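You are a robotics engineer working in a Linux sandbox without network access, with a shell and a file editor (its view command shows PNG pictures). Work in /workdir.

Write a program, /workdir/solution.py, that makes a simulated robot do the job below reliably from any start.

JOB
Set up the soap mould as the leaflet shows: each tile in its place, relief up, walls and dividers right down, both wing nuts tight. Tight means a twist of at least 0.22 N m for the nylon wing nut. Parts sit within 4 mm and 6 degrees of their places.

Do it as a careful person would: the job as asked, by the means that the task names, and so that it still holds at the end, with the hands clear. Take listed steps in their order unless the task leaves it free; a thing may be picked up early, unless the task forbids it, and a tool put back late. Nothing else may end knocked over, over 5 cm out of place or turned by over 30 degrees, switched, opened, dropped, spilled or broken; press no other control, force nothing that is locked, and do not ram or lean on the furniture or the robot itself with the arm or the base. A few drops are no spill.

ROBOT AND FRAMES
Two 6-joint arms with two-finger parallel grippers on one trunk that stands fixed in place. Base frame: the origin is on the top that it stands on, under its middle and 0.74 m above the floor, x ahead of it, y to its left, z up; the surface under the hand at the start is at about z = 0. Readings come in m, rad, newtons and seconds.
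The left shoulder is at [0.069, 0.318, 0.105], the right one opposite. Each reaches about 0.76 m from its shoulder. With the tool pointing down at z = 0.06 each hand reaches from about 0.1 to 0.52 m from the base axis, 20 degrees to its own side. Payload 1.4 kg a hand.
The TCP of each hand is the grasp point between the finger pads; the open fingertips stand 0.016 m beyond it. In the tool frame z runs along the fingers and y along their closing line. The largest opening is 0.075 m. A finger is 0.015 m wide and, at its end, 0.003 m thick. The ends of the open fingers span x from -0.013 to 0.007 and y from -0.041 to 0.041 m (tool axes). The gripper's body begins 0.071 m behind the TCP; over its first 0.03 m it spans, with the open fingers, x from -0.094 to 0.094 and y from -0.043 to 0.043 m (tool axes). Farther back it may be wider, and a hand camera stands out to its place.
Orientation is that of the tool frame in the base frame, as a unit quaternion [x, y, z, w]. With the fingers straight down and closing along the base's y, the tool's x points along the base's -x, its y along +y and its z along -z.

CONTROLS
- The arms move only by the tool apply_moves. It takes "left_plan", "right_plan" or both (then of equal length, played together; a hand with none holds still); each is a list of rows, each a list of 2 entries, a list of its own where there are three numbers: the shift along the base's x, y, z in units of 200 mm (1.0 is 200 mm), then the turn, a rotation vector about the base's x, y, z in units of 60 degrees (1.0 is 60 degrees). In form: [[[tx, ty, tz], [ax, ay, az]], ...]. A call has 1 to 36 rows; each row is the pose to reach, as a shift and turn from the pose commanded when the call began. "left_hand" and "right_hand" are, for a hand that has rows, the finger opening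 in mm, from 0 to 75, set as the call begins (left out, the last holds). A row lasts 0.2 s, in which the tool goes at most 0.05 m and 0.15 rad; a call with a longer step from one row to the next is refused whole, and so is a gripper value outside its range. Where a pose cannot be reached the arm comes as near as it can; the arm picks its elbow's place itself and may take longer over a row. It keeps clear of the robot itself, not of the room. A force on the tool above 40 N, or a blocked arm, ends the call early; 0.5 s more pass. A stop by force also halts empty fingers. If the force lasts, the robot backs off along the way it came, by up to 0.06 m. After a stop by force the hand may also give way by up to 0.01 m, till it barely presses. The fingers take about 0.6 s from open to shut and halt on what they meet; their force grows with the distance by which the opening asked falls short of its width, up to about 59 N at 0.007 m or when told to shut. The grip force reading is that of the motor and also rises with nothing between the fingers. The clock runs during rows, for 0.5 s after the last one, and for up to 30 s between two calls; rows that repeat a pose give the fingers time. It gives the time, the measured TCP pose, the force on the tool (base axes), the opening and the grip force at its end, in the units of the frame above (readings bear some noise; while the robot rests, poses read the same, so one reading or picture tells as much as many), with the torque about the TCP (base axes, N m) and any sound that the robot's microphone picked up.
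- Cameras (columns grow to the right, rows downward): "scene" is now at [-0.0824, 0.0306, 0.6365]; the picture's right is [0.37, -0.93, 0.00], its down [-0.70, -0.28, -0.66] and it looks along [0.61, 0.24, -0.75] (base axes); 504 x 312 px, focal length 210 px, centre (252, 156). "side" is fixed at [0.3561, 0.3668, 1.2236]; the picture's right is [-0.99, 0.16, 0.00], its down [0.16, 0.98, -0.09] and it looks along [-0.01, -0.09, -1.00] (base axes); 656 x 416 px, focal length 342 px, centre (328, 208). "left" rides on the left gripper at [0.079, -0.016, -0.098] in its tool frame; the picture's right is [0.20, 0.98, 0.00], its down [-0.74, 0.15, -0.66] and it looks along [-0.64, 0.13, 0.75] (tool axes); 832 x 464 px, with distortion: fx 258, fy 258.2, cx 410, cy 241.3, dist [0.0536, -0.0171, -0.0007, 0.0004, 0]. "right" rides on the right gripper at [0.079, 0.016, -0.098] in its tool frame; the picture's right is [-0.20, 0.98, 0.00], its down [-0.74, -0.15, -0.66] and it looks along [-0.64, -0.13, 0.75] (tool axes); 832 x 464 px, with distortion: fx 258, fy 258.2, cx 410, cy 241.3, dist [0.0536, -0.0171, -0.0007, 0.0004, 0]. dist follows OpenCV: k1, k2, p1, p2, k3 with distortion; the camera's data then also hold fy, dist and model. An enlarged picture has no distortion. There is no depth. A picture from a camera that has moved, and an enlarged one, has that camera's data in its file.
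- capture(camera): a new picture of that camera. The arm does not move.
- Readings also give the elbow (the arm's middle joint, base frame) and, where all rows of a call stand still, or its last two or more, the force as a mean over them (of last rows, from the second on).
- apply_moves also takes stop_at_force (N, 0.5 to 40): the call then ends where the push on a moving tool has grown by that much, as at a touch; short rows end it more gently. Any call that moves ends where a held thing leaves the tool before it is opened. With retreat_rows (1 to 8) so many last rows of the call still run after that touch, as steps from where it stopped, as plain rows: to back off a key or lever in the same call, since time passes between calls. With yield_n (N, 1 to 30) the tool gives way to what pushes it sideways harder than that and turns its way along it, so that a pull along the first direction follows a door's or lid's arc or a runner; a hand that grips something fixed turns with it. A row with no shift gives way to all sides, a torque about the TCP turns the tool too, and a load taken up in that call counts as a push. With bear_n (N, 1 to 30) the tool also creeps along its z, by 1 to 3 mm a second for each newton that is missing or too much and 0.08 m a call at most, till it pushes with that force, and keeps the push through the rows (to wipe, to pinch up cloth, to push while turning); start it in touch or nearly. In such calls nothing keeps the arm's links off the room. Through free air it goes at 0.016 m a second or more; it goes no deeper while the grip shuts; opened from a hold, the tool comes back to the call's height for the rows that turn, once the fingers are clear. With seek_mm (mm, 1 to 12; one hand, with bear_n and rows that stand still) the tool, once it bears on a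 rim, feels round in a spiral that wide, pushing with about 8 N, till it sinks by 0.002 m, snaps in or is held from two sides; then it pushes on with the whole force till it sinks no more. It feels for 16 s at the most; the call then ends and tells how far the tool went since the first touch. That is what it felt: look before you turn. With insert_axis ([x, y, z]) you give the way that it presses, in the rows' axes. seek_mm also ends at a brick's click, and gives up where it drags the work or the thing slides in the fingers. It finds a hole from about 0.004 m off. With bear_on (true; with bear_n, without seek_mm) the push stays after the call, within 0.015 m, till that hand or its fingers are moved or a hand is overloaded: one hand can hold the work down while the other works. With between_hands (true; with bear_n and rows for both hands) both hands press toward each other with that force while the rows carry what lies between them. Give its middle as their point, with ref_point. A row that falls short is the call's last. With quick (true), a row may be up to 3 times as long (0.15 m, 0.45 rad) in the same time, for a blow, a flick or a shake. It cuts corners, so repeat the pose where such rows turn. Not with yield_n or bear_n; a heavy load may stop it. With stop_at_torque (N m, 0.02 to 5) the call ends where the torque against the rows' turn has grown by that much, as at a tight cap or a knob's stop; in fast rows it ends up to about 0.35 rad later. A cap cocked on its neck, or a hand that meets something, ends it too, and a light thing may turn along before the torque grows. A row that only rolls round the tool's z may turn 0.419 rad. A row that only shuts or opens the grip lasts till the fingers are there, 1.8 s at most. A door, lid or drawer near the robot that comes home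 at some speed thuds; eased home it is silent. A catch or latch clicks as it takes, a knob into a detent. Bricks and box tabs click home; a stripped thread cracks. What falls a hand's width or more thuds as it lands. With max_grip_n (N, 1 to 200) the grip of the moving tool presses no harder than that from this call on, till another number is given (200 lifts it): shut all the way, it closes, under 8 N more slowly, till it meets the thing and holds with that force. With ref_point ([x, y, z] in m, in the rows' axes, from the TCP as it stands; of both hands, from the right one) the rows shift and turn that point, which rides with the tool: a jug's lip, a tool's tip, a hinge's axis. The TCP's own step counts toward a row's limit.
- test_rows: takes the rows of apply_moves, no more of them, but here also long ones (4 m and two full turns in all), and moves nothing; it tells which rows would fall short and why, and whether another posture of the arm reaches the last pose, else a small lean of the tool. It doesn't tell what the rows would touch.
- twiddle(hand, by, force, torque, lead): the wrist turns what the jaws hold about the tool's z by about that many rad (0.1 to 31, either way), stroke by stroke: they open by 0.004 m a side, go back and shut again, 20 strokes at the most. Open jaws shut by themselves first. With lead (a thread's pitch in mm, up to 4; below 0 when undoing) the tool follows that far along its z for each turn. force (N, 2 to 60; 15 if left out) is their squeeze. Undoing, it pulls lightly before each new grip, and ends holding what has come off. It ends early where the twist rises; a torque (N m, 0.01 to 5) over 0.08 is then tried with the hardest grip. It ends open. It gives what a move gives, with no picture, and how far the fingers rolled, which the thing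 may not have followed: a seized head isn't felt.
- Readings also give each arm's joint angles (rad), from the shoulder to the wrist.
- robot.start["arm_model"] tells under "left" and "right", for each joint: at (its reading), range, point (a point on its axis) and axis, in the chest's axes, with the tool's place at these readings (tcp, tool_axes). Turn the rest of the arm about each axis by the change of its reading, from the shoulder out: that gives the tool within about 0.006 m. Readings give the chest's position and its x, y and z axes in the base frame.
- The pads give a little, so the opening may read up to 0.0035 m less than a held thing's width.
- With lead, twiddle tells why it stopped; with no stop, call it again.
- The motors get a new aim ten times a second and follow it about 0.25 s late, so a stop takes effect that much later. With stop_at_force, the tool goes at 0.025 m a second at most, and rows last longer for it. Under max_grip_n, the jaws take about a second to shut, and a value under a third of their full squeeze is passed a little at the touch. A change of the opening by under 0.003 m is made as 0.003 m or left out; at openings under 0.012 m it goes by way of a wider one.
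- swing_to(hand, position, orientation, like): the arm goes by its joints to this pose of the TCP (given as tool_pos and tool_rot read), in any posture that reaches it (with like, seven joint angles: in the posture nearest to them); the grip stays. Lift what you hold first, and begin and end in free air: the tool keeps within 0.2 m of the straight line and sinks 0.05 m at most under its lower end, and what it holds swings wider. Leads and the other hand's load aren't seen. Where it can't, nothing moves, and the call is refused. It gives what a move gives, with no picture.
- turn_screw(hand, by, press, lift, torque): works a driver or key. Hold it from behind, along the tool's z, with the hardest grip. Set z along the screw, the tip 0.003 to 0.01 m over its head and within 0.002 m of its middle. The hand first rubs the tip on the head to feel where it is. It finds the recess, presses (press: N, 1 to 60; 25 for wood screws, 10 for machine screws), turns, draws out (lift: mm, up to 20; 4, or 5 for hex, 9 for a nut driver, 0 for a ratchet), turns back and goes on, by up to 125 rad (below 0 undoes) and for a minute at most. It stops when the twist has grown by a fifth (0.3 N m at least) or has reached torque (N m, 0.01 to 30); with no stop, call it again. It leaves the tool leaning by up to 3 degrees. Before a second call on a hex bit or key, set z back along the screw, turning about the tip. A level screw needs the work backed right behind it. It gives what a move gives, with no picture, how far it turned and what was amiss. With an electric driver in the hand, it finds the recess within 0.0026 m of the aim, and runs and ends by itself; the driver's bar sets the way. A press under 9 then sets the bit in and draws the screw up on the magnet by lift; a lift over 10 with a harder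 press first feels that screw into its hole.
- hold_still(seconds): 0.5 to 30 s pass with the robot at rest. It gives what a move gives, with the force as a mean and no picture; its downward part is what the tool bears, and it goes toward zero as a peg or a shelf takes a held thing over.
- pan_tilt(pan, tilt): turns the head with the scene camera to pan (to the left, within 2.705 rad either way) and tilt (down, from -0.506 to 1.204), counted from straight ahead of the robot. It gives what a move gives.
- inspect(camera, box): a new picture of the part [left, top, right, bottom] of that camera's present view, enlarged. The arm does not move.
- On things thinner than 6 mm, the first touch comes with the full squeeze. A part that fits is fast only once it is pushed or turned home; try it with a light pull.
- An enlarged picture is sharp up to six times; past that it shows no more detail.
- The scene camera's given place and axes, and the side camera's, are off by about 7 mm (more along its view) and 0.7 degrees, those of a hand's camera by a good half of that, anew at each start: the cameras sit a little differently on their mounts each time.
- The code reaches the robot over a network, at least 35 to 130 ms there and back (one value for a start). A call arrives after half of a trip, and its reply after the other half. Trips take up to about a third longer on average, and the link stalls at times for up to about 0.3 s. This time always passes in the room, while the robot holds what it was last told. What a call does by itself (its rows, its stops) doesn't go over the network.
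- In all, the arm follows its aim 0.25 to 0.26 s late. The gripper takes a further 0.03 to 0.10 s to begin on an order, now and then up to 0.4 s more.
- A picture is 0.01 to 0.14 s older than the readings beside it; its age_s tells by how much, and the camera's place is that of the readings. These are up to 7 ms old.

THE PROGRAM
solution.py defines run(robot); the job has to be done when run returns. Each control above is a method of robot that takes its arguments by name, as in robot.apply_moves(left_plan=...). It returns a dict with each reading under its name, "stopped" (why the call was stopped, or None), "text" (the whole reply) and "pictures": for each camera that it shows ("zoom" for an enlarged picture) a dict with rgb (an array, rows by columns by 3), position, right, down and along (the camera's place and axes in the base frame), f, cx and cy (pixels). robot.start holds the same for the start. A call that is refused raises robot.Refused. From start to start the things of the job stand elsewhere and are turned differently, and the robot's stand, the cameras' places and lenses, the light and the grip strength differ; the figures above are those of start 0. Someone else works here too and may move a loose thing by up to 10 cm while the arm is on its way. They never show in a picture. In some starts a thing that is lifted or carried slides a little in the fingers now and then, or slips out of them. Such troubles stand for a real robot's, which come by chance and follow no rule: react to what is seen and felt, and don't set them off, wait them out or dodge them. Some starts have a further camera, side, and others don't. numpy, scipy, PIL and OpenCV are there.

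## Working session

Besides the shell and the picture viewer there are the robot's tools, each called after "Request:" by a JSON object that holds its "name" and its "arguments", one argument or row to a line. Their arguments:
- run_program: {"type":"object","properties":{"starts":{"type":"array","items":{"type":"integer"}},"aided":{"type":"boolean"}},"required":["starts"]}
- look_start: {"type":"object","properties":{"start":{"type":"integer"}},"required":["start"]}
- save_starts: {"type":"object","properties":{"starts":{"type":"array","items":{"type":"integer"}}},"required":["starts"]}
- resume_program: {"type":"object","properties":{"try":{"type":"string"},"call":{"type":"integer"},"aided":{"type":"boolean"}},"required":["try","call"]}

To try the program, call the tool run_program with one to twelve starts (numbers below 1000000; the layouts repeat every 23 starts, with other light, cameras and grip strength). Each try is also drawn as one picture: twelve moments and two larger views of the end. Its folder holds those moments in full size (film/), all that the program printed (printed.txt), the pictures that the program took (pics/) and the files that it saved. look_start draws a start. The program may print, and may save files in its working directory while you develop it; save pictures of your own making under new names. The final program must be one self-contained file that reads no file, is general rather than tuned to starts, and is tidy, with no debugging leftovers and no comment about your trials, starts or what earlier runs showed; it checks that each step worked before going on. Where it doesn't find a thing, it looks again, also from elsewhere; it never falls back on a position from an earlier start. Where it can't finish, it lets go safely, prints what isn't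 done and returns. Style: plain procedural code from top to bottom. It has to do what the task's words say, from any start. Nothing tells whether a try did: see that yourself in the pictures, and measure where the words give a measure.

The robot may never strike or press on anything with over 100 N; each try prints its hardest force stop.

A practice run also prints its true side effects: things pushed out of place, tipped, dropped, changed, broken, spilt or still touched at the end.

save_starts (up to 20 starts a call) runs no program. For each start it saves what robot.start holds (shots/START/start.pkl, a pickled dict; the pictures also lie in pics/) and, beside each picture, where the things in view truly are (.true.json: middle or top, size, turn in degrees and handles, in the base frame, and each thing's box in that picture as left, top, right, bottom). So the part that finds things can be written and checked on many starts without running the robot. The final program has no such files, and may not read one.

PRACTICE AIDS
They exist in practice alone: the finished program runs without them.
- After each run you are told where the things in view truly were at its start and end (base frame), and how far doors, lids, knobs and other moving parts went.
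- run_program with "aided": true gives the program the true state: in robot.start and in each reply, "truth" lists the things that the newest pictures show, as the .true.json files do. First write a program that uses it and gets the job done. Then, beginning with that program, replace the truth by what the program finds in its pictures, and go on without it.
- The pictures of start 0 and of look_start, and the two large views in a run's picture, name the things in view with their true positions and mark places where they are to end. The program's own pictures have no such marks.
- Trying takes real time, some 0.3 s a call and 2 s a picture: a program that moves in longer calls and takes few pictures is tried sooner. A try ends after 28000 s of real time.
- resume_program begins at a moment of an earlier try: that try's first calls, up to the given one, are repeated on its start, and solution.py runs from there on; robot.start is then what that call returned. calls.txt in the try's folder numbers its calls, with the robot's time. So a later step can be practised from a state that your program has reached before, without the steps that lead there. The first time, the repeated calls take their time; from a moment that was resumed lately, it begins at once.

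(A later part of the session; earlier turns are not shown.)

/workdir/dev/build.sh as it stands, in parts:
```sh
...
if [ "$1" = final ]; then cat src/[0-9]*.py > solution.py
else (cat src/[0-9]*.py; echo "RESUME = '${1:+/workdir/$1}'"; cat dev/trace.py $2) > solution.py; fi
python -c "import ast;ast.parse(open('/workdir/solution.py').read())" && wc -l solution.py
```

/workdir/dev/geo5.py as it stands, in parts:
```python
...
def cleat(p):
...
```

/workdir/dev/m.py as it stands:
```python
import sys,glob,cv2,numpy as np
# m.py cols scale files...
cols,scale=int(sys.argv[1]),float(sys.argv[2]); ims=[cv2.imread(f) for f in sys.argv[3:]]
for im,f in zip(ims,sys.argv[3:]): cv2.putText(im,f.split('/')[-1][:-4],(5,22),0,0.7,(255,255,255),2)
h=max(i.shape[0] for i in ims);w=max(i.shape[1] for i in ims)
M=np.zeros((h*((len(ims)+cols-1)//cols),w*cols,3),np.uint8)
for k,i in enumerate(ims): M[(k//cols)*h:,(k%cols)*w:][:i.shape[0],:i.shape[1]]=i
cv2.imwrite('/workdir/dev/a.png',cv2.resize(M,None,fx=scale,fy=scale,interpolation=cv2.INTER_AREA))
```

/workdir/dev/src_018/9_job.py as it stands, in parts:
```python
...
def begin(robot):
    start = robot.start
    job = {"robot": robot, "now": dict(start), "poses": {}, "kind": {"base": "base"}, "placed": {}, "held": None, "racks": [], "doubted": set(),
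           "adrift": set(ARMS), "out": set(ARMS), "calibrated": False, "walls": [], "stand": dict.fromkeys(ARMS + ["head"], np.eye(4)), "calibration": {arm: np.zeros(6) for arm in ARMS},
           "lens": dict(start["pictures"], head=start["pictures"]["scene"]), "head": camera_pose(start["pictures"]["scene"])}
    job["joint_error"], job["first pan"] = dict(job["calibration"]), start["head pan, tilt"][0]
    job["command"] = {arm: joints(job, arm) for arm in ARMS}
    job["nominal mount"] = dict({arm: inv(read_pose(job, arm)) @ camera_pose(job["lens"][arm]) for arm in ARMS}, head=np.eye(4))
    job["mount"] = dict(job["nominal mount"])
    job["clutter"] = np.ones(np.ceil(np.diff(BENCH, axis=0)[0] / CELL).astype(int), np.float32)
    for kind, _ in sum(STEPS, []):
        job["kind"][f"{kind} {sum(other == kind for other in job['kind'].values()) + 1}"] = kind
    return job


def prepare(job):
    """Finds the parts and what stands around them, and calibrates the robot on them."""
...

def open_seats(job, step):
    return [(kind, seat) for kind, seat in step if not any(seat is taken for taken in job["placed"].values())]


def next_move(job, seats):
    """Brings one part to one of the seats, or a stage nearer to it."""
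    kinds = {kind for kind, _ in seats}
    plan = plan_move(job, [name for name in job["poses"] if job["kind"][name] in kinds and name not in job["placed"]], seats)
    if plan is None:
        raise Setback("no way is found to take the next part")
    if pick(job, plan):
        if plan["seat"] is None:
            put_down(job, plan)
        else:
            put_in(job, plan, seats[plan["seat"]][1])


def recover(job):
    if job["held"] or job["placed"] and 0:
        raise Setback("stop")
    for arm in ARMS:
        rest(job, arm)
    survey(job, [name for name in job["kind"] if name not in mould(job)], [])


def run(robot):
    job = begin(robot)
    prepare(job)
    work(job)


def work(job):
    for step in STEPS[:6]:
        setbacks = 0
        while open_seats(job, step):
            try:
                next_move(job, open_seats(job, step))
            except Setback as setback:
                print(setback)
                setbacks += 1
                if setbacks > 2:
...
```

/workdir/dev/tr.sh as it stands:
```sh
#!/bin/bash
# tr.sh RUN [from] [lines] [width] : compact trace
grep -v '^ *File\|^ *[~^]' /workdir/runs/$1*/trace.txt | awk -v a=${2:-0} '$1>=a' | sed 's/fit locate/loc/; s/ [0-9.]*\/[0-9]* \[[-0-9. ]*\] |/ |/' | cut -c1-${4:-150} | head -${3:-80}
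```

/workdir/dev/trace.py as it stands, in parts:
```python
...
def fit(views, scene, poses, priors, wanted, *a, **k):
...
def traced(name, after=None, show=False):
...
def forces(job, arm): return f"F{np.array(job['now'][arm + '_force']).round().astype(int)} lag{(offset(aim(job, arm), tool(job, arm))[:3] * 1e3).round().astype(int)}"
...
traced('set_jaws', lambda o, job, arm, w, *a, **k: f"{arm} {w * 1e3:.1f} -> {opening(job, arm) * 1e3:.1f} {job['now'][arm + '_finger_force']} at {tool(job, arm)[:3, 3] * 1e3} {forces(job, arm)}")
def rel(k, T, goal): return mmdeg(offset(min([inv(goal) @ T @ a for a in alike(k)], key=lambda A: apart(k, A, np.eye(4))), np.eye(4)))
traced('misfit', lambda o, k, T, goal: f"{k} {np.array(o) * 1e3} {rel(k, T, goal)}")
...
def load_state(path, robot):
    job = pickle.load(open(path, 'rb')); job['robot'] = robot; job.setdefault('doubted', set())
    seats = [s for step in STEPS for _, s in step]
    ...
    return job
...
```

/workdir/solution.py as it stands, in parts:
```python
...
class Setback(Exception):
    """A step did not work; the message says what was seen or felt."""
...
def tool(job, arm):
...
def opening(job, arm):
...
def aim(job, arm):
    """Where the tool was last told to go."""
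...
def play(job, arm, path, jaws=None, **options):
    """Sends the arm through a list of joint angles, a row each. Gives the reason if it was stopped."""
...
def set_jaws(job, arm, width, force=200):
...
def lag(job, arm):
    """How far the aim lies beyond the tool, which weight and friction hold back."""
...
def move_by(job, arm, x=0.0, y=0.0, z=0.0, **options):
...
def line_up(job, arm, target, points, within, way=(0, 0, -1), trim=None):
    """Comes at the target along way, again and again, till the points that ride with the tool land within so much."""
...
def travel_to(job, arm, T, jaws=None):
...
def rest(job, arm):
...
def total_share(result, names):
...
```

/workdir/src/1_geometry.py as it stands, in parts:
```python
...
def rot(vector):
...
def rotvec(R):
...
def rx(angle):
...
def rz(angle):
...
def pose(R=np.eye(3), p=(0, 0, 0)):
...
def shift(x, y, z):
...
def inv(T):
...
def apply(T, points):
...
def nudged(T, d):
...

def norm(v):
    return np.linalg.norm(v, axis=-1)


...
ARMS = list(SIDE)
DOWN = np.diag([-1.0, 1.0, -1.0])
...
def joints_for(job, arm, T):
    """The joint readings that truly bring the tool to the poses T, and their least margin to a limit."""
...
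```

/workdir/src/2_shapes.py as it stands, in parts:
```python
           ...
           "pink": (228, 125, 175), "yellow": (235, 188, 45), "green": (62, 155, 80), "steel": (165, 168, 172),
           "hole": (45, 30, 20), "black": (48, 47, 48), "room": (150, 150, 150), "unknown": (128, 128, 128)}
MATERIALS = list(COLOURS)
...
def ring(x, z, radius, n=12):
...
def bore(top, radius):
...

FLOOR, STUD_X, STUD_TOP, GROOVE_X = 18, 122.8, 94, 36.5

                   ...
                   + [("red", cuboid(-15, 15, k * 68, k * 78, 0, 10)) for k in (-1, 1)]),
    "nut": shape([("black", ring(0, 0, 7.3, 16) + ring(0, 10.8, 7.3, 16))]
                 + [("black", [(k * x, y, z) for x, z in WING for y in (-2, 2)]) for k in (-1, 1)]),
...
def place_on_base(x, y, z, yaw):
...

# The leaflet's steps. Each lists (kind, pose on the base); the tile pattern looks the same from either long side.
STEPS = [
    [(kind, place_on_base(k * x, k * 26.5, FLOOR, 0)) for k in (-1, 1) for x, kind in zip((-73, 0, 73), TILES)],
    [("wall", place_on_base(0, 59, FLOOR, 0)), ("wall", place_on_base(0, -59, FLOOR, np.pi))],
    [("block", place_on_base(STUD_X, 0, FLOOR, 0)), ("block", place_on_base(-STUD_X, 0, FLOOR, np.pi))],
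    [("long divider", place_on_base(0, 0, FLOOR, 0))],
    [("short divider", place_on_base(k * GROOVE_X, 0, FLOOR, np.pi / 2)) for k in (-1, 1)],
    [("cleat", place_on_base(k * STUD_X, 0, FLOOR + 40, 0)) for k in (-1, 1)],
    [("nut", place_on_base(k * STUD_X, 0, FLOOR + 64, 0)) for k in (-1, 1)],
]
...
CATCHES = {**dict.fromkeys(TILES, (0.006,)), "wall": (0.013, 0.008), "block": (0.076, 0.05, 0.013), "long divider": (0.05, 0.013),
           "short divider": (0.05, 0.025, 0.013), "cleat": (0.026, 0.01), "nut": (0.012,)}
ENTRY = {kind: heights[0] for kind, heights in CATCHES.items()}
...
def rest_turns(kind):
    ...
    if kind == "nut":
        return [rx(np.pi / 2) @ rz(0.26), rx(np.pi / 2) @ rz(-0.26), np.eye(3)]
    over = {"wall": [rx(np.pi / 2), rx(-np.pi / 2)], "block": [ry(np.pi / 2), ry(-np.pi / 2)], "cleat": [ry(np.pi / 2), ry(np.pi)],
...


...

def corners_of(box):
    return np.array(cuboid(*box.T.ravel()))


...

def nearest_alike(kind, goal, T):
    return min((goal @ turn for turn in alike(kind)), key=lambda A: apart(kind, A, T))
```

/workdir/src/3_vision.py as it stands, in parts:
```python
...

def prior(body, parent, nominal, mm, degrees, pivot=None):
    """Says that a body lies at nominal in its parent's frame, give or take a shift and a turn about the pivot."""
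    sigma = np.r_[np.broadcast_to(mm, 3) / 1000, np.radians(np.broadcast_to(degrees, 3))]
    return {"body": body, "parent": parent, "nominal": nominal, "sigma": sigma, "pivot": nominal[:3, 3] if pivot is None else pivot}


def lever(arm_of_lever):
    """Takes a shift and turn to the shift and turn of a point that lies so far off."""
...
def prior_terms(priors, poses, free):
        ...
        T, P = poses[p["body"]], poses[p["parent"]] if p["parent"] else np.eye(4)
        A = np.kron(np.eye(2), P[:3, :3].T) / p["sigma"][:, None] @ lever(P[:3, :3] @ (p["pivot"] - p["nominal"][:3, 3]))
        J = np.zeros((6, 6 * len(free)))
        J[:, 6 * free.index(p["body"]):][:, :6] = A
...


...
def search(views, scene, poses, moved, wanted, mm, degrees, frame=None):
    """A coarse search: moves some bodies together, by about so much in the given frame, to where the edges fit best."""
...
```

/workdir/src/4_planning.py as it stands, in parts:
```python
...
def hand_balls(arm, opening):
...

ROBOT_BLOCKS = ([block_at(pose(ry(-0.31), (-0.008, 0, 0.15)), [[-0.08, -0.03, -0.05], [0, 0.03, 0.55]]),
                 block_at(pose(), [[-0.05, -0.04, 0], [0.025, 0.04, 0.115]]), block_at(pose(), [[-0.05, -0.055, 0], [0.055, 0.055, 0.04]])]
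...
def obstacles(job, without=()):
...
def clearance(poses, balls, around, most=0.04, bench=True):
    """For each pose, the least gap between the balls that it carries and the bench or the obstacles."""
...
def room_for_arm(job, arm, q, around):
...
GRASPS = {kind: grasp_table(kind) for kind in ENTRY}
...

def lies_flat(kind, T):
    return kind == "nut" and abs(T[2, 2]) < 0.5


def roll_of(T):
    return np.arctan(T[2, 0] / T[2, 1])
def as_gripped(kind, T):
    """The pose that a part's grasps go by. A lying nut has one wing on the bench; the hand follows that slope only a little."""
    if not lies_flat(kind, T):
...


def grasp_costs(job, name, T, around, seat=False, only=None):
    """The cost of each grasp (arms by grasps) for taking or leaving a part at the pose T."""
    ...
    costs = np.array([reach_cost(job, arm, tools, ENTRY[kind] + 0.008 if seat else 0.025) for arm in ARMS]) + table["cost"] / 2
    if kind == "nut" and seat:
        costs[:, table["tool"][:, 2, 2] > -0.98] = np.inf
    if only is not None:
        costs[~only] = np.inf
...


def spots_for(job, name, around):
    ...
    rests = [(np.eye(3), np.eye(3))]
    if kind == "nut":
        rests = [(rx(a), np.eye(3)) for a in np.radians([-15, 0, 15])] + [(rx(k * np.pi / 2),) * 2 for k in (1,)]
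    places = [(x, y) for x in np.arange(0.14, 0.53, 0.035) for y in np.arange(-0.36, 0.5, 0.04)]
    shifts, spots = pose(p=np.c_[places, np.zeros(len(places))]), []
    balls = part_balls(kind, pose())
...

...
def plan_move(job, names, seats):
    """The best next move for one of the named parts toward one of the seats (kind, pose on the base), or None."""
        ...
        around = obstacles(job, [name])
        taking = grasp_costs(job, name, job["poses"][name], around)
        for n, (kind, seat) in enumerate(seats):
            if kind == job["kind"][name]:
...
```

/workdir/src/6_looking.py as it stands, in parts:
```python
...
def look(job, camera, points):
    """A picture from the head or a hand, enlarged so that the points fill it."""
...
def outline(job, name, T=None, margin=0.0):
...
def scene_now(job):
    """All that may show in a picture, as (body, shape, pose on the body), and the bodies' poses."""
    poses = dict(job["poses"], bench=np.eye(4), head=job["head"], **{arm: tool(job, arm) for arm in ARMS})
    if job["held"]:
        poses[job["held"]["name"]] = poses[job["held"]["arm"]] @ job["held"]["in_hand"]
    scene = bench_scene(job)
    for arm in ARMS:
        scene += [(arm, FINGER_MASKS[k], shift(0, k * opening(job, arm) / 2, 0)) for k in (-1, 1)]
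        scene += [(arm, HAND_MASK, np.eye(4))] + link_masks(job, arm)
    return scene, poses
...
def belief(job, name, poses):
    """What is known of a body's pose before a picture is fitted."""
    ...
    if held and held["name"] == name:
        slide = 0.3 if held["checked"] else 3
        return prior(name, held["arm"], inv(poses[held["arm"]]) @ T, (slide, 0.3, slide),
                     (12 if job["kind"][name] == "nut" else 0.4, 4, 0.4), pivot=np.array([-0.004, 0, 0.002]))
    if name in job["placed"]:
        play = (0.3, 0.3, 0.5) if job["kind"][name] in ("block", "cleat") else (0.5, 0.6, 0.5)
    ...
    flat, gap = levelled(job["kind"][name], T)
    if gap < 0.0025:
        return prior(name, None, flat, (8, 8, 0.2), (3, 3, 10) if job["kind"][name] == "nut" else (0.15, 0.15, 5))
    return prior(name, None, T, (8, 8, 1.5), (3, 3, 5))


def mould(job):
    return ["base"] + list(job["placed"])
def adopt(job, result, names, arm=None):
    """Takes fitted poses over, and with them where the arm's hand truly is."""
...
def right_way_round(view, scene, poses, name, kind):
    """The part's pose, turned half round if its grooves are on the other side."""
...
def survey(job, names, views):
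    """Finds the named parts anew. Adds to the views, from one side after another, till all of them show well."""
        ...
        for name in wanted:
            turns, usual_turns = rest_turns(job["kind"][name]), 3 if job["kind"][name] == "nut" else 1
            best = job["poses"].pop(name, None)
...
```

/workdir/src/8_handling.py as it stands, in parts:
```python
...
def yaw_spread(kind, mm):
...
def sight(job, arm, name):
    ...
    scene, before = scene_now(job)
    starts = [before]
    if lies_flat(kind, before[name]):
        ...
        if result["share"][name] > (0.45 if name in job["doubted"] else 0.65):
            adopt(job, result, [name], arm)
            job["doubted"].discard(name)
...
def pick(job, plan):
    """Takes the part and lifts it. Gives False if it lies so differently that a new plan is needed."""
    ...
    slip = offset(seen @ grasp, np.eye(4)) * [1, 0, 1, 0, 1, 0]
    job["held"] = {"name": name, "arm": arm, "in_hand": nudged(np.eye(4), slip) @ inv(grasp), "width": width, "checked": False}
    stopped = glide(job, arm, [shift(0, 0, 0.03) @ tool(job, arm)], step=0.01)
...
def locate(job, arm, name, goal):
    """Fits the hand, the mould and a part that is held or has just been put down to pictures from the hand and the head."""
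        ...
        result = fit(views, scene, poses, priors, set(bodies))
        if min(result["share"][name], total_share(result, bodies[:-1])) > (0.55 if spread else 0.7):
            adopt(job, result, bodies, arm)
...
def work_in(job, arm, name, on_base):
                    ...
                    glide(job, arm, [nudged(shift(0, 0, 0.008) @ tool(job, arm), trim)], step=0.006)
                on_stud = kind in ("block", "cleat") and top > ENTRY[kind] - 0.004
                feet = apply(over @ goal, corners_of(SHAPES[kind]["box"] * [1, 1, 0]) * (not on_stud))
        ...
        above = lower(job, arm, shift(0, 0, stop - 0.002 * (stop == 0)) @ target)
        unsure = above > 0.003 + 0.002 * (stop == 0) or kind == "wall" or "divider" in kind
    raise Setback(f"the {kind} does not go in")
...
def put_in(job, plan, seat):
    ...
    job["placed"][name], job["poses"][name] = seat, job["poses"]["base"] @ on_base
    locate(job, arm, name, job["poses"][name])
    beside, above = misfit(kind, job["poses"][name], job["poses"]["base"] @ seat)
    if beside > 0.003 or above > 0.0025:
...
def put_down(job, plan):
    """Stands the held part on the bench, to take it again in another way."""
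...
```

```bash
cd /workdir; python - <<'E'
def edit(p, *pairs):
    s=open(p).read()
    for a,b in pairs:
        assert s.count(a)==1,(p,a,s.count(a))
        s=s.replace(a,b)
    open(p,'w').write(s)
open('dev/ed.py','w').write('''def edit(p, *pairs):
    p='/workdir/'+p; s=open(p).read()
    for a,b in pairs:
        assert s.count(a)==1,(p,a,s.count(a))
        s=s.replace(a,b)
    open(p,'w').write(s)
def between(p,a,b):
    s=open('/workdir/'+p).read(); i=s.index(a); return s[i:s.index(b,i+1)] if b else s[i:]
''')
edit('src/4_planning.py',
 ("(-0.008, 0, 0.15)), [[-0.08, -0.03, -0.05], [0, 0.03, 0.55]])","(-0.006, 0, 0.15)), [[-0.08, -0.035, -0.05], [0, 0.035, 0.55]])"),
 ('''    if kind == "nut" and seat:
        costs[:, table["tool"][:, 2, 2] > -0.98] = np.inf
''',''),
 ('''        taking = grasp_costs(job, name, job["poses"][name], around)
''','''        if job["held"]:
            taking = np.full((len(ARMS), len(GRASPS[job["kind"][name]]["cost"])), np.inf)
            taking[ARMS.index(job["held"]["arm"]), job["held"]["grasp"]] = 0
        else:
            taking = grasp_costs(job, name, job["poses"][name], around)
'''))
edit('src/2_shapes.py',
 ("FLOOR, STUD_X, STUD_TOP, GROOVE_X = 18, 122.8, 94, 36.5","FLOOR, CLEAT_TOP, STUD_TOP, STUD_X, GROOVE_X = 18, 82, 94, 122.8, 36.5"),
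 ('place_on_base(k * STUD_X, 0, FLOOR + 40, 0)','place_on_base(k * STUD_X, 0, CLEAT_TOP - 24, 0)'),
 ('place_on_base(k * STUD_X, 0, FLOOR + 64, 0)','place_on_base(k * STUD_X, 0, CLEAT_TOP + 6, 0)'),
 ('"nut": (0.012,)','"nut": (0.006,)'),
 ("the tile pattern looks the same from either long side.\n","the tile pattern looks the same from either long side.\n# A nut is listed where it rests on its stud before the thread takes.\n"),
 (".max()\n\n\n\ndef nearest_alike",".max()\n\n\ndef nearest_alike"))
edit('src/3_vision.py',
 ('''def prior(body, parent, nominal, mm, degrees, pivot=None):
    """Says that a body lies at nominal in its parent's frame, give or take a shift and a turn about the pivot."""''',
  '''def prior(body, parent, nominal, mm, degrees, frame=None):
    """Says that a body lies at nominal on its parent, give or take a shift and a turn in a frame on that parent."""'''),
 ('"pivot": nominal[:3, 3] if pivot is None else pivot}','"frame": pose(p=nominal[:3, 3]) if frame is None else frame}'),
 ('''        A = np.kron(np.eye(2), P[:3, :3].T) / p["sigma"][:, None] @ lever(P[:3, :3] @ (p["pivot"] - p["nominal"][:3, 3]))
''','''        frame = P @ p["frame"]
        A = np.kron(np.eye(2), frame[:3, :3].T) / p["sigma"][:, None] @ lever(frame[:3, 3] - (P @ p["nominal"])[:3, 3])
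'''))
edit('src/6_looking.py',
 ('''        slide = 0.3 if held["checked"] else 3
        return prior(name, held["arm"], inv(poses[held["arm"]]) @ T, (slide, 0.3, slide),
                     (12 if job["kind"][name] == "nut" else 0.4, 4, 0.4), pivot=np.array([-0.004, 0, 0.002]))
''','''        slide, in_hand = 0.3 if held["checked"] else 3, inv(poses[held["arm"]]) @ T
        if job["kind"][name] == "nut":
            return prior(name, held["arm"], in_hand, (0.3, slide, slide), (5, 1.5, 12), in_hand @ shift(0, 0, 0.015))
        return prior(name, held["arm"], in_hand, (slide, 0.3, slide), (0.4, 4, 0.4), shift(-0.004, 0, 0.002))
    if name in job["placed"] and job["kind"][name] == "nut":
        on_base = inv(poses["base"]) @ T
        return prior(name, "base", pose(rz(heading(on_base)), np.r_[job["placed"][name][:2, 3], on_base[2, 3]]), (0.3, 0.3, 3), (2, 2, 10))
'''))
edit('src/1_geometry.py',('''def norm(v):''','''def heading(T):
    return np.arctan2(T[1, 0], T[0, 0])


def norm(v):'''))
edit('src/8_handling.py',
 ('"in_hand": nudged(np.eye(4), slip) @ inv(grasp), "width": width, "checked": False}','"grasp": plan["grasp"], "in_hand": nudged(np.eye(4), slip) @ inv(grasp),\n                   "width": width, "opening": opening(job, arm), "checked": False}'),
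 ('on_stud = kind in ("block", "cleat") and','on_stud = kind in ("block", "cleat", "nut") and'),
 ('or kind == "wall" or "divider" in kind','or kind in ("wall", "long divider", "short divider", "nut")'),
 ('''    locate(job, arm, name, job["poses"][name])
    beside''','''    if kind == "nut":
        return
    locate(job, arm, name, job["poses"][name])
    beside'''))
E
git -C /workdir status >/dev/null 2>&1; mv src/9_job.py src/99_job.py; cat > src/9_nuts.py <<'E'

# ---------------------------------------------------------------- screwing a nut down

# Half open, the fingers straddle the nut's hub and push both wings round; wide open, they clear the wings.
STRADDLE, CLEAR_OF_WINGS = 0.019, 0.056
TIGHT = 0.36


def stroke_poses(stroke, yaws):
    R = stroke["lean"] @ rz(yaws) @ DOWN
    return pose(R, stroke["centre"] - R @ [-0.003, 0, 0.016])


def plan_stroke(job, name):
    """The arm, its lean and its first heading for half a turn to the right about the nut's stud."""
    around, yaws, options = obstacles(job, [name]), np.arange(72) * np.pi / 36, []
    centre = apply(job["poses"]["base"], np.r_[job["placed"][name][:2, 3], (CLEAT_TOP + 9) / 1000])
    for arm in ARMS:
        for lean in [np.zeros(3)] + [rz(way * np.pi / 4) @ [size, 0, 0] for size in (0.07, 0.14, 0.2) for way in range(8)]:
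            stroke = {"arm": arm, "centre": centre, "lean": rot(lean), "trim": np.zeros(6)}
            tools = stroke_poses(stroke, yaws)
            q, margin = joints_for(job, arm, tools)
            room = np.minimum(clearance(tools, hand_balls(arm, CLEAR_OF_WINGS), around), room_for_arm(job, arm, q, around))
            worst = np.min([np.roll(np.minimum(margin, 20 * room), k) for k in range(-1, 38)], 0)
            options.append((min(worst.max(), 0.14) - 0.25 * norm(lean), dict(stroke, first=yaws[worst.argmax()])))
    merit, stroke = max(options, key=lambda option: option[0])
    if merit < -0.03:
        raise Setback("no hand has room to turn the wing nut")
    return stroke


def stroke_yaw(job, stroke):
    """The hand's present heading, counted on from the middle of the stroke."""
    middle_yaw = stroke["first"] - np.pi / 2
    return middle_yaw + heading(rz(-middle_yaw) @ stroke["lean"].T @ aim(job, stroke["arm"])[:3, :3] @ DOWN)


def sweep(job, stroke, yaw, jaws=None, **options):
    """Turns the hand about the stud to a heading, once the jaws are as asked."""
    arm, start = stroke["arm"], stroke_yaw(job, stroke)
    tools = pose(p=stroke["trim"][:3]) @ stroke_poses(stroke, np.linspace(start, yaw, int(abs(yaw - start) / 0.13) + 2))
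    path = list(joints_for(job, arm, tools)[0])
    return play(job, arm, path[:1] * (0 if jaws is None else 4) + path[1:], jaws, **options)


def read_nut(job, arm, name):
    """Fits where the hand is, and how far the nut has turned and sunk on its stud. Gives its height over the cleat."""
    view = look(job, arm, outline(job, name, margin=0.02))
    scene, before = scene_now(job)
    others = [other for other in mould(job) if other != name]
    priors = [prior(arm, None, before[arm], 3, 0.5)] + [belief(job, other, before) for other in others[1:]]
    for spread in (0, 3):
        poses = search([view], scene, before, [arm], set(others), spread, 0.2, frame=before[name]) if spread else before
        poses = fit([view], scene, poses, priors, set(others))["poses"]
        poses = search([view], scene, poses, [name], {name}, (0.3, 0.3, 1.5), (0.5, 0.5, 15 + 15 * spread))
        result = fit([view], scene, poses, priors + [belief(job, name, poses)], set(others + [name]))
        if result["share"][name] > 0.42 and total_share(result, others) > 0.6:
            adopt(job, result, others + [name], arm)
            return (inv(job["poses"]["base"]) @ job["poses"][name])[2, 3] - CLEAT_TOP / 1000
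    return None


def twist_up(job, stroke, idle):
    """Turns on in small steps till the wrist and the fingers both feel that the nut is tight, or the stroke ends."""
    arm, last = stroke["arm"], stroke["first"] - np.pi
    while True:
        twist = job["now"][arm + "_wrist_torque"][2] - idle
        tight = twist > TIGHT and (job["now"][arm + "_finger_force"] > 6 or twist > TIGHT + 0.2)
        if tight or stroke_yaw(job, stroke) < last + 0.02 or sweep(job, stroke, max(stroke_yaw(job, stroke) - 0.12, last)):
            return twist, tight


def screw_down(job, name):
    """Turns a nut that sits on its stud, half a turn at a time, till it is tight on the cleat."""
    stroke = plan_stroke(job, name)
    arm, first = stroke["arm"], stroke["first"]
    start = stroke_poses(stroke, first - np.pi / 2)
    travel_to(job, arm, shift(0, 0, 0.03) @ start, CLEAR_OF_WINGS)
    if read_nut(job, arm, name) is None:
        raise Setback("the wing nut is not seen on its stud")
    line_up(job, arm, start, stroke["centre"][None], 0.0015)
    stroke["trim"] = lag(job, arm)
    idles, heights, twist, tight = [0.08], [], 0, False
    for _ in range(32):
        heights.append(read_nut(job, arm, name))
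        if heights[-3:] == [None] * 3:
            raise Setback("the wing nut is not seen on its stud")
        if tight:
            break
        behind = (heading(job["poses"][name]) - first) % np.pi
        sweep(job, stroke, first if behind < 0.78 else first + behind - np.pi)
        stroke["trim"] = (stroke["trim"] + lag(job, arm)) / 2
        if twist > 0.15:
            set_jaws(job, arm, STRADDLE)
        elif not sweep(job, stroke, first - np.pi, STRADDLE, stop_at_torque=0.2):
            idles.append(min(job["now"][arm + "_wrist_torque"][2], np.median(idles) + 0.1))
            stroke["trim"] = (stroke["trim"] + lag(job, arm)) / 2
        twist, tight = twist_up(job, stroke, np.median(idles))
        job["poses"][name] = pose(rz(heading(tool(job, arm)) + 0.56), job["poses"][name][:3, 3])
        set_jaws(job, arm, CLEAR_OF_WINGS)
    move_by(job, arm, z=0.04)
    if not tight or (heights[-1] or 0) > 0.0012:
        raise Setback("the wing nut does not go down to the cleat")
    job["tight"].add(name)
E
python - <<'E'
exec(open('/workdir/dev/ed.py').read())
edit('src/99_job.py',
 ('"racks": [], "doubted": set(),','"racks": [], "doubted": set(), "tight": set(),'),
 (between('src/99_job.py','def open_seats',None),'''def open_seats(job, step):
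    return [(kind, seat) for kind, seat in step if not any(seat is taken for taken in job["placed"].values())]


def loose_nuts(job):
    return [name for name in job["placed"] if job["kind"][name] == "nut" and name not in job["tight"]]


def next_move(job, seats):
    """Brings one part to one of the seats, or a stage nearer to it."""
    if loose_nuts(job):
        return screw_down(job, loose_nuts(job)[0])
    kinds = {kind for kind, _ in seats}
    names = [job["held"]["name"]] if job["held"] else [name for name in job["poses"] if job["kind"][name] in kinds and name not in job["placed"]]
    plan = plan_move(job, names, seats)
    if plan is None:
        raise Setback("no way is found to take the next part")
    if job["held"] or pick(job, plan):
        if plan["seat"] is None:
            put_down(job, plan)
        else:
            put_in(job, plan, seats[plan["seat"]][1])


def recover(job):
    if job["held"]:
        raise Setback("stop")
    for arm in ARMS:
        rest(job, arm)
    survey(job, [name for name in job["kind"] if name not in mould(job)], [])


def run(robot):
    job = begin(robot)
    prepare(job)
    work(job)


def work(job):
    for step in STEPS:
        setbacks = 0
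        while open_seats(job, step) or loose_nuts(job):
            try:
                next_move(job, open_seats(job, step))
            except Setback as setback:
                print(setback)
                setbacks += 1
                if setbacks > 2:
                    raise
                recover(job)
'''))
edit('dev/trace.py',("job.setdefault('doubted', set())","job.setdefault('doubted', set()); job.setdefault('tight', set())"),
 ("def rel(k, T, goal)","""traced('read_nut', lambda o, job, arm, name: o and f"{o * 1e3:.1f} yaw {np.degrees(heading(job['poses'][name])) % 180:.0f}", True)
traced('plan_stroke', lambda o, *a: f"{o['arm']} {np.degrees(rotvec(o['lean']))} {np.degrees(o['first']):.0f}")
traced('twist_up', lambda o, job, st, idle: f"{o[0]:.2f} {o[1]} idle {idle:.2f} left {stroke_yaw(job, st) - st['first'] + np.pi:.2f} grip {job['now'][st['arm'] + '_finger_force']} {opening(job, st['arm']) * 1e3:.1f} off {(apply(tool(job, st['arm']), [-0.003, 0, 0.016]) - st['centre']) * 1e3} {forces(job, st['arm'])}")
def rel(k, T, goal)"""))
E
mv src/99_job.py src/9z_job.py; ls src; dev/build.sh runs/019_start25/state_0505.pkl; grep -n "^def \|^# ---" solution.py | sed -n '/screwing/,/def work/p' | head -30
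```

```text
1_geometry.py
2_shapes.py
3_vision.py
4_planning.py
5_motion.py
6_looking.py
7_calibration.py
8_handling.py
9_nuts.py
9z_job.py
2024 solution.py
1721:# ---------------------------------------------------------------- screwing a nut down
1728:def stroke_poses(stroke, yaws):
1733:def plan_stroke(job, name):
1751:def stroke_yaw(job, stroke):
1757:def sweep(job, stroke, yaw, jaws=None, **options):
1765:def read_nut(job, arm, name):
1782:def twist_up(job, stroke, idle):
1792:def screw_down(job, name):
1825:# ---------------------------------------------------------------- the job
1827:def begin(robot):
1842:def prepare(job):
1855:def open_seats(job, step):
1859:def loose_nuts(job):
1863:def next_move(job, seats):
1879:def recover(job):
1887:def run(robot):
1893:def work(job):
```

Request:
{"name": "resume_program", "arguments": {
  "try": "019_start25",
  "call": 505
}}

```text
start 25: the program ran to its end; ended at 830 s after 46 calls; force stops 0; side effects: none; picture: runs/031_start25/film.png
truly, at the start (base frame, m): mould base middle [0.234, -0.049, 0.047], turned 159.0 degrees; flower tile middle [0.346, -0.232, 0.007], turned 176.0 degrees; sun tile middle [0.51, -0.32, 0.007], turned 21.0 degrees; leaf tile middle [0.326, -0.542, 0.007], turned -146.0 degrees; leaf tile middle [0.476, -0.223, 0.007], turned -1.0 degrees; sun tile middle [0.244, -0.232, 0.007], turned 173.0 degrees; flower tile middle [0.41, -0.413, 0.007], turned -35.0 degrees; long divider middle [0.356, 0.271, 0.03], turned 0.0 degrees; side wall middle [0.376, 0.128, 0.025], turned -4.0 degrees; end block middle [0.18, -0.379, 0.025], turned -21.0 degrees; short divider middle [0.286, 0.319, 0.03], turned 0.0 degrees; clamp cleat middle [0.171, 0.406, 0.012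], turned -59.0 degrees; side wall middle [0.365, 0.202, 0.025], turned -11.0 degrees; end block middle [0.53, -0.533, 0.025], turned 20.0 degrees; short divider middle [0.426, 0.319, 0.03], turned 0.0 degrees; clamp cleat middle [0.374, 0.416, 0.012], turned -82.0 degrees
truly, at the end (base frame, m): mould base middle [0.233, -0.05, 0.047], turned 159.0 degrees; flower tile middle [0.155, -0.048, 0.025], turned 159.0 degrees; sun tile middle [0.223, -0.074, 0.025], turned -21.0 degrees; leaf tile middle [0.175, 0.001, 0.025], turned -21.0 degrees; leaf tile middle [0.291, -0.101, 0.025], turned -21.0 degrees; sun tile middle [0.243, -0.025, 0.025], turned -21.0 degrees; flower tile middle [0.311, -0.051, 0.025], turned 159.0 degrees; long divider middle [0.233, -0.05, 0.043], turned -21.0 degrees; side wall middle [0.212, -0.104, 0.043], turned 159.0 degrees; end block middle [0.119, -0.005, 0.043], turned 159.0 degrees; short divider middle [0.198, -0.037, 0.043], turned -111.0 degrees; clamp cleat middle [0.348, -0.094, 0.07], turned -21.0 degrees; side wall middle [0.254, 0.006, 0.043], turned -21.0 degrees; end block middle [0.348, -0.094, 0.043], turned -21.0 degrees; short divider middle [0.266, -0.064, 0.043], turned -111.0 degrees; clamp cleat middle [0.118, -0.005, 0.07], turned 158.0 degrees
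the nut is not where it was seen
the nut is not where it was seen
the nut is not where it was seen
etback(f"the {kind} is not where it was seen")
<run_path>.Setback: the nut is not where it was seen
```

```bash
cd /workdir; dev/tr.sh 031 0 400 150 | grep -v 'set_jaws right 56\|set_jaws left 56\|fit read_nut' | head -120
```

```text
505 ==== next_move t=766 real=0
505 plan_move nut 2 right g33 seat None cost 8.9 hops 2
506 TEXT apply_moves right joints allow a turn about the tool's z of: [0.175, -0.175]
507 fit sight x2 right | nut 2 0.91/117 [0. 0.1 0. -4.4 4.2 0.2]
508 TEXT apply_moves right joints allow a turn about the tool's z of: [1.047, -0.175]
508 line_up [0.1 -0.2 0.9 0.2 0.3 -0.1] F[4 3 0] lag[1 -1 6]
514 lower [0.2 0.2 3.8 0.3 -0.3 0. ] z 18.6 F[-2 1 5] lag[0 -2 -17]
515 set_jaws right 0.0 -> 37.0 49.6 at [522.4 -46.9 18.7] F[-1 -1 3] lag[-2 -3 -17]
519 line_up [1.3 0.3 1.5 0.4 -0.5 -0.3] F[-1 0 1] lag[-1 -4 -6]
520 lower [2.1 -0.5 3.8 -0.2 -0.5 -0.1] z 19.3 F[2 1 4] lag[-3 -4 -9]
523 ==== next_move t=790 real=11
523 plan_move nut 2 right g42 seat 0 cost 5.1 hops 1
525 fit sight x4 right | nut 2 0.32/100 [0.6 4.1 0. 0.9 0.9 -1.4]
525 sight SETBACK the nut is not where it was seen
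536 survey 2 views nut 1:0.77[421 -234 7] nut 2:0.74[503 61 7]
536 ==== next_move t=804 real=20
536 plan_move nut 1 right g42 seat 0 cost 5.1 hops 1
538 fit sight x4 right | nut 1 0.27/117 [-0.3 -4.2 0. -1.7 2.7 -1.5]
538 sight SETBACK the nut is not where it was seen
549 survey 2 views nut 1:0.75[420 -234 7] nut 2:0.72[503 61 7]
549 ==== next_move t=822 real=31
549 plan_move nut 1 right g42 seat 0 cost 5.2 hops 1
551 fit sight x4 right | nut 1 0.27/109 [-0.2 -4.1 0. -2.1 1.9 -3.4]
551 sight SETBACK the nut is not where it was seen
551 solution.py", line 2010, in next_move
 return _next_move(job, seats)
 if job["held"] or pick(job, plan):
 sight(job, arm, name)
 out = f(*a, **k)
 raise Setback(f"the {kind} is not where it was seen")
<run_path>.Setback: the nut is not where it was seen
551 end real=34
```

```bash
cd /workdir; python dev/m.py 2 0.8 runs/031_start25/fit_0525_sight.jpg runs/031_start25/fit_0538_sight.jpg
```

```text
(no output)
```

View /workdir/dev/a.png

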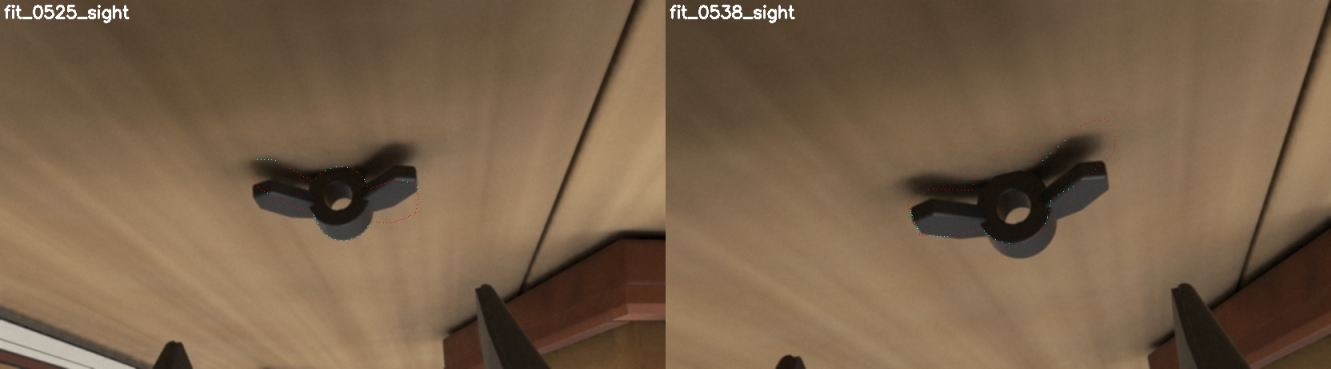

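```bash
cd /workdir; python - <<'E'
exec(open('/workdir/dev/ed.py').read())
edit('src/2_shapes.py',
 ("return [rx(np.pi / 2) @ rz(0.26), rx(np.pi / 2) @ rz(-0.26), np.eye(3)]","return [rx(np.pi / 2) @ rz(roll) for roll in (0.26, -0.26, 0)] + [np.eye(3)]"),
 ("def corners_of(box):",'''def lies_flat(kind, T):
    return kind == "nut" and abs(T[2, 2]) < 0.5


def corners_of(box):'''))
edit('src/4_planning.py',('''def lies_flat(kind, T):
    return kind == "nut" and abs(T[2, 2]) < 0.5


''',''),
 ("A lying nut has one wing on the bench; the hand follows that slope only a little.","A lying nut may have rolled onto a wing; the hand follows that slope only a little."))
edit('src/6_looking.py',
 ('''    if gap < 0.0025:
        return prior(name, None, flat, (8, 8, 0.2), (3, 3, 10) if job["kind"][name] == "nut" else (0.15, 0.15, 5))
''','''    if lies_flat(job["kind"][name], T):
        return prior(name, None, flat, (8, 8, 0.3), (2, 10, 10), pose(rz(heading(T)), flat[:3, 3]))
    if gap < 0.0025:
        return prior(name, None, flat, (8, 8, 0.2), (0.15, 0.15, 5))
'''),
 ('3 if job["kind"][name] == "nut" else 1','4 if job["kind"][name] == "nut" else 1'))
edit('src/8_handling.py',(between('src/8_handling.py','    starts = [before]','            adopt(job, result, [name], arm)'),
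'''    frame, roll = pose(rz(heading(before[name])), before[name][:3, 3]), 12 if lies_flat(kind, before[name]) else 0.3
    for mm in (3, 1.5, 8):
        poses = search([view], scene, before, [name], {name}, (mm, mm, 1), (0.3, roll, yaw_spread(kind, mm * 0.7)), frame)
        poses[name] = right_way_round(view, scene, poses, name, kind)
        flat = dict(poses, **{name: pose(poses[name][:3, :3], np.r_[poses[name][:2, 3], before[name][2, 3]])})
        result = fit([view], scene, poses, [belief(job, arm, poses), belief(job, name, flat)], {name})
        if result["share"][name] > (0.45 if name in job["doubted"] else 0.6 if kind == "nut" else 0.65):
'''))
E
dev/build.sh runs/031_start25/state_0523.pkl
```

```text
2021 solution.py
```

Request:
{"name": "resume_program", "arguments": {
  "try": "031_start25",
  "call": 523
}}

```text
start 25: the program ran to its end; ended at 820 s after 20 calls; force stops 0; side effects: mould nut1 is still touched; picture: runs/032_start25/film.png
truly, at the start (base frame, m): mould base middle [0.234, -0.049, 0.047], turned 159.0 degrees; flower tile middle [0.346, -0.232, 0.007], turned 176.0 degrees; sun tile middle [0.51, -0.32, 0.007], turned 21.0 degrees; leaf tile middle [0.326, -0.542, 0.007], turned -146.0 degrees; leaf tile middle [0.476, -0.223, 0.007], turned -1.0 degrees; sun tile middle [0.244, -0.232, 0.007], turned 173.0 degrees; flower tile middle [0.41, -0.413, 0.007], turned -35.0 degrees; long divider middle [0.356, 0.271, 0.03], turned 0.0 degrees; side wall middle [0.376, 0.128, 0.025], turned -4.0 degrees; end block middle [0.18, -0.379, 0.025], turned -21.0 degrees; short divider middle [0.286, 0.319, 0.03], turned 0.0 degrees; clamp cleat middle [0.171, 0.406, 0.012], turned -59.0 degrees; side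 wall middle [0.365, 0.202, 0.025], turned -11.0 degrees; end block middle [0.53, -0.533, 0.025], turned 20.0 degrees; short divider middle [0.426, 0.319, 0.03], turned 0.0 degrees; clamp cleat middle [0.374, 0.416, 0.012], turned -82.0 degrees
truly, at the end (base frame, m): mould base middle [0.233, -0.049, 0.047], turned 159.0 degrees; flower tile middle [0.155, -0.048, 0.025], turned 159.0 degrees; sun tile middle [0.223, -0.074, 0.025], turned -21.0 degrees; leaf tile middle [0.175, 0.002, 0.025], turned -21.0 degrees; leaf tile middle [0.291, -0.101, 0.025], turned -21.0 degrees; sun tile middle [0.243, -0.024, 0.025], turned -21.0 degrees; flower tile middle [0.311, -0.051, 0.025], turned 159.0 degrees; long divider middle [0.233, -0.05, 0.043], turned -21.0 degrees; side wall middle [0.212, -0.104, 0.043], turned 159.0 degrees; end block middle [0.119, -0.005, 0.043], turned 159.0 degrees; short divider middle [0.198, -0.037, 0.043], turned -111.0 degrees; clamp cleat middle [0.348, -0.093, 0.07], turned -21.0 degrees; side wall middle [0.254, 0.006, 0.043], turned -21.0 degrees; end block middle [0.348, -0.094, 0.043], turned -21.0 degrees; short divider middle [0.266, -0.063, 0.043], turned -111.0 degrees; clamp cleat middle [0.118, -0.005, 0.07], turned 158.0 degrees
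the nut or the mould is not where it should be
^^^^
  File "solution.py", line 1878, in recover
    raise Setback("stop")
<run_path>.Setback: stop
```

```bash
cd /workdir; dev/tr.sh 032 0 400 150 | grep -v 'set_jaws right 56\|set_jaws left 56\|fit read_nut' | head -120
```

```text
523 ==== next_move t=790 real=9
523 plan_move nut 2 right g42 seat 0 cost 5.1 hops 1
525 fit sight x1 right | nut 2 0.63/106 [-0.4 2.4 -0.1 -3.2 0.8 2.4]
529 line_up [0.3 1.1 -0.3 -0.1 0.3 0.1] F[1 0 1] lag[-2 -1 -4]
531 lower [1.7 0.8 4. -0.1 -0.4 0. ] z 18.9 F[0 -1 6] lag[-4 -2 -12]
532 set_jaws right 0.0 -> 36.7 50.0 at [423.1 -249.4 19. ] F[1 -1 6] lag[-3 -2 -12]
536 loc x2 right | nut 2 0.58/106 [0.7 -0.1 -0.8 0.9 0.5 0.1]
536 misfit nut [3.8 23.5] [-1.9 3. 23.2 0.1 -0.8 0.6]
537 line_up [-0.1 0.3 -1.1 0.1 0.1 -0.2] F[2 0 -1] lag[-2 1 2]
541 lower [-0.1 0. 1.4 0.9 0. -0.1] z 107.6 F[-3 -2 4] lag[-1 0 -10]
543 loc x3 right | nut 2 0.51/99 [0.5 -0.1 0.6 0.2 2.9 0.3]
543 locate SETBACK the nut or the mould is not where it should be
543 .Setback: the nut or the mould is not where it should be
During handling of the above exception, another exception occurred:
Traceback (most recent call last):
<run_path>.Setback: stop
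543 end real=31
```

```bash
cd /workdir; python dev/m.py 1 1.0 runs/032_start25/fit_0536*.jpg runs/032_start25/fit_0543*.jpg
```

```text
(no output)
```

View /workdir/dev/a.png

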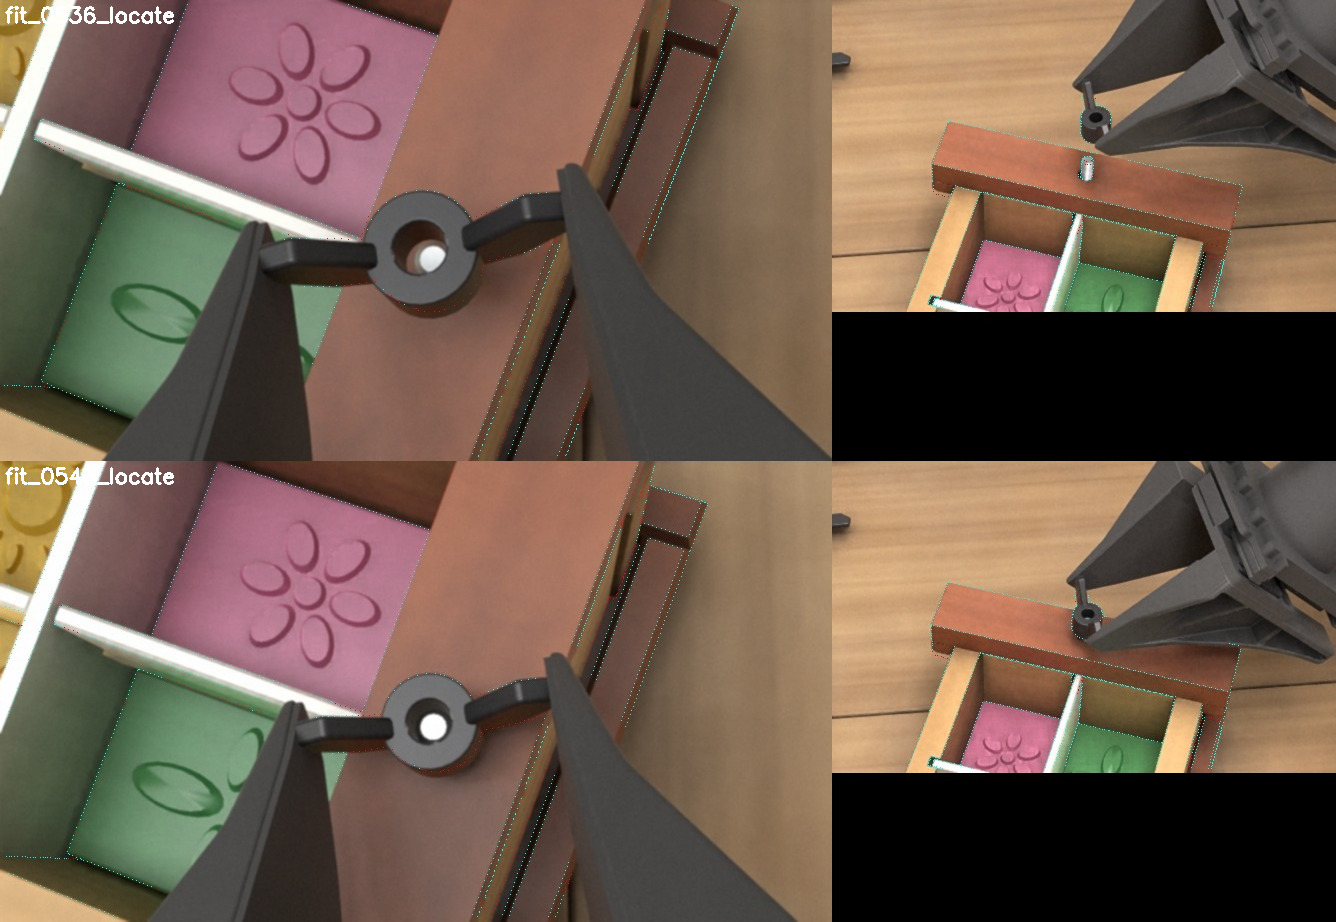

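```bash
cd /workdir; python - <<'E'
exec(open('/workdir/dev/ed.py').read())
edit('src/2_shapes.py',
 ('"black": (48, 47, 48)','"black": (68, 67, 69)'),
 ('''ring(0, 10.8, 7.3, 16))]''','''ring(0, 10.8, 7.3, 16)), bore(10.8, 3.7)]'''),
 ('"hole": (45, 30, 20)','"hole": (42, 30, 22)'))
edit('src/6_looking.py',('''def mould(job):''','''def shows(job, result, name):
    """How well a part's edges were found; a glossy black nut never shows all of its own."""
    return result["share"][name] / (0.75 if job["kind"][name] == "nut" else 1)


def mould(job):'''))
edit('src/8_handling.py',
 ('''result["share"][name] > (0.45 if name in job["doubted"] else 0.6 if kind == "nut" else 0.65)''','''shows(job, result, name) > (0.5 if name in job["doubted"] else 0.65)'''),
 ('''min(result["share"][name], total_share''','''min(shows(job, result, name), total_share'''))
edit('src/9_nuts.py',('''result["share"][name] > 0.42 and total_share(result, others) > 0.6''','''min(shows(job, result, name), total_share(result, others)) > 0.55'''))
E
dev/build.sh runs/031_start25/state_0523.pkl
```

```text
2026 solution.py
```

Request:
{"name": "resume_program", "arguments": {
  "try": "031_start25",
  "call": 523
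}}

```text
start 25: the program ran to its end; ended at 1284 s after 207 calls; force stops 0; side effects: none; picture: runs/033_start25/film.png
truly, at the start (base frame, m): mould base middle [0.234, -0.049, 0.047], turned 159.0 degrees; flower tile middle [0.346, -0.232, 0.007], turned 176.0 degrees; sun tile middle [0.51, -0.32, 0.007], turned 21.0 degrees; leaf tile middle [0.326, -0.542, 0.007], turned -146.0 degrees; leaf tile middle [0.476, -0.223, 0.007], turned -1.0 degrees; sun tile middle [0.244, -0.232, 0.007], turned 173.0 degrees; flower tile middle [0.41, -0.413, 0.007], turned -35.0 degrees; long divider middle [0.356, 0.271, 0.03], turned 0.0 degrees; side wall middle [0.376, 0.128, 0.025], turned -4.0 degrees; end block middle [0.18, -0.379, 0.025], turned -21.0 degrees; short divider middle [0.286, 0.319, 0.03], turned 0.0 degrees; clamp cleat middle [0.171, 0.406, 0.012], turned -59.0 degrees; side wall middle [0.365, 0.202, 0.025], turned -11.0 degrees; end block middle [0.53, -0.533, 0.025], turned 20.0 degrees; short divider middle [0.426, 0.319, 0.03], turned 0.0 degrees; clamp cleat middle [0.374, 0.416, 0.012], turned -82.0 degrees
truly, at the end (base frame, m): mould base middle [0.233, -0.047, 0.047], turned 158.0 degrees; flower tile middle [0.155, -0.044, 0.025], turned 158.0 degrees; sun tile middle [0.223, -0.072, 0.025], turned -22.0 degrees; leaf tile middle [0.175, 0.005, 0.025], turned -22.0 degrees; leaf tile middle [0.29, -0.1, 0.025], turned -22.0 degrees; sun tile middle [0.243, -0.023, 0.025], turned -22.0 degrees; flower tile middle [0.31, -0.05, 0.025], turned 158.0 degrees; long divider middle [0.232, -0.048, 0.043], turned -22.0 degrees; side wall middle [0.21, -0.101, 0.043], turned 158.0 degrees; end block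 middle [0.119, -0.001, 0.043], turned 158.0 degrees; short divider middle [0.198, -0.034, 0.043], turned -112.0 degrees; clamp cleat middle [0.347, -0.093, 0.07], turned -22.0 degrees; side wall middle [0.255, 0.007, 0.043], turned -22.0 degrees; end block middle [0.347, -0.094, 0.043], turned -22.0 degrees; short divider middle [0.265, -0.062, 0.043], turned -112.0 degrees; clamp cleat middle [0.119, 0.0, 0.07], turned 157.0 degrees
```

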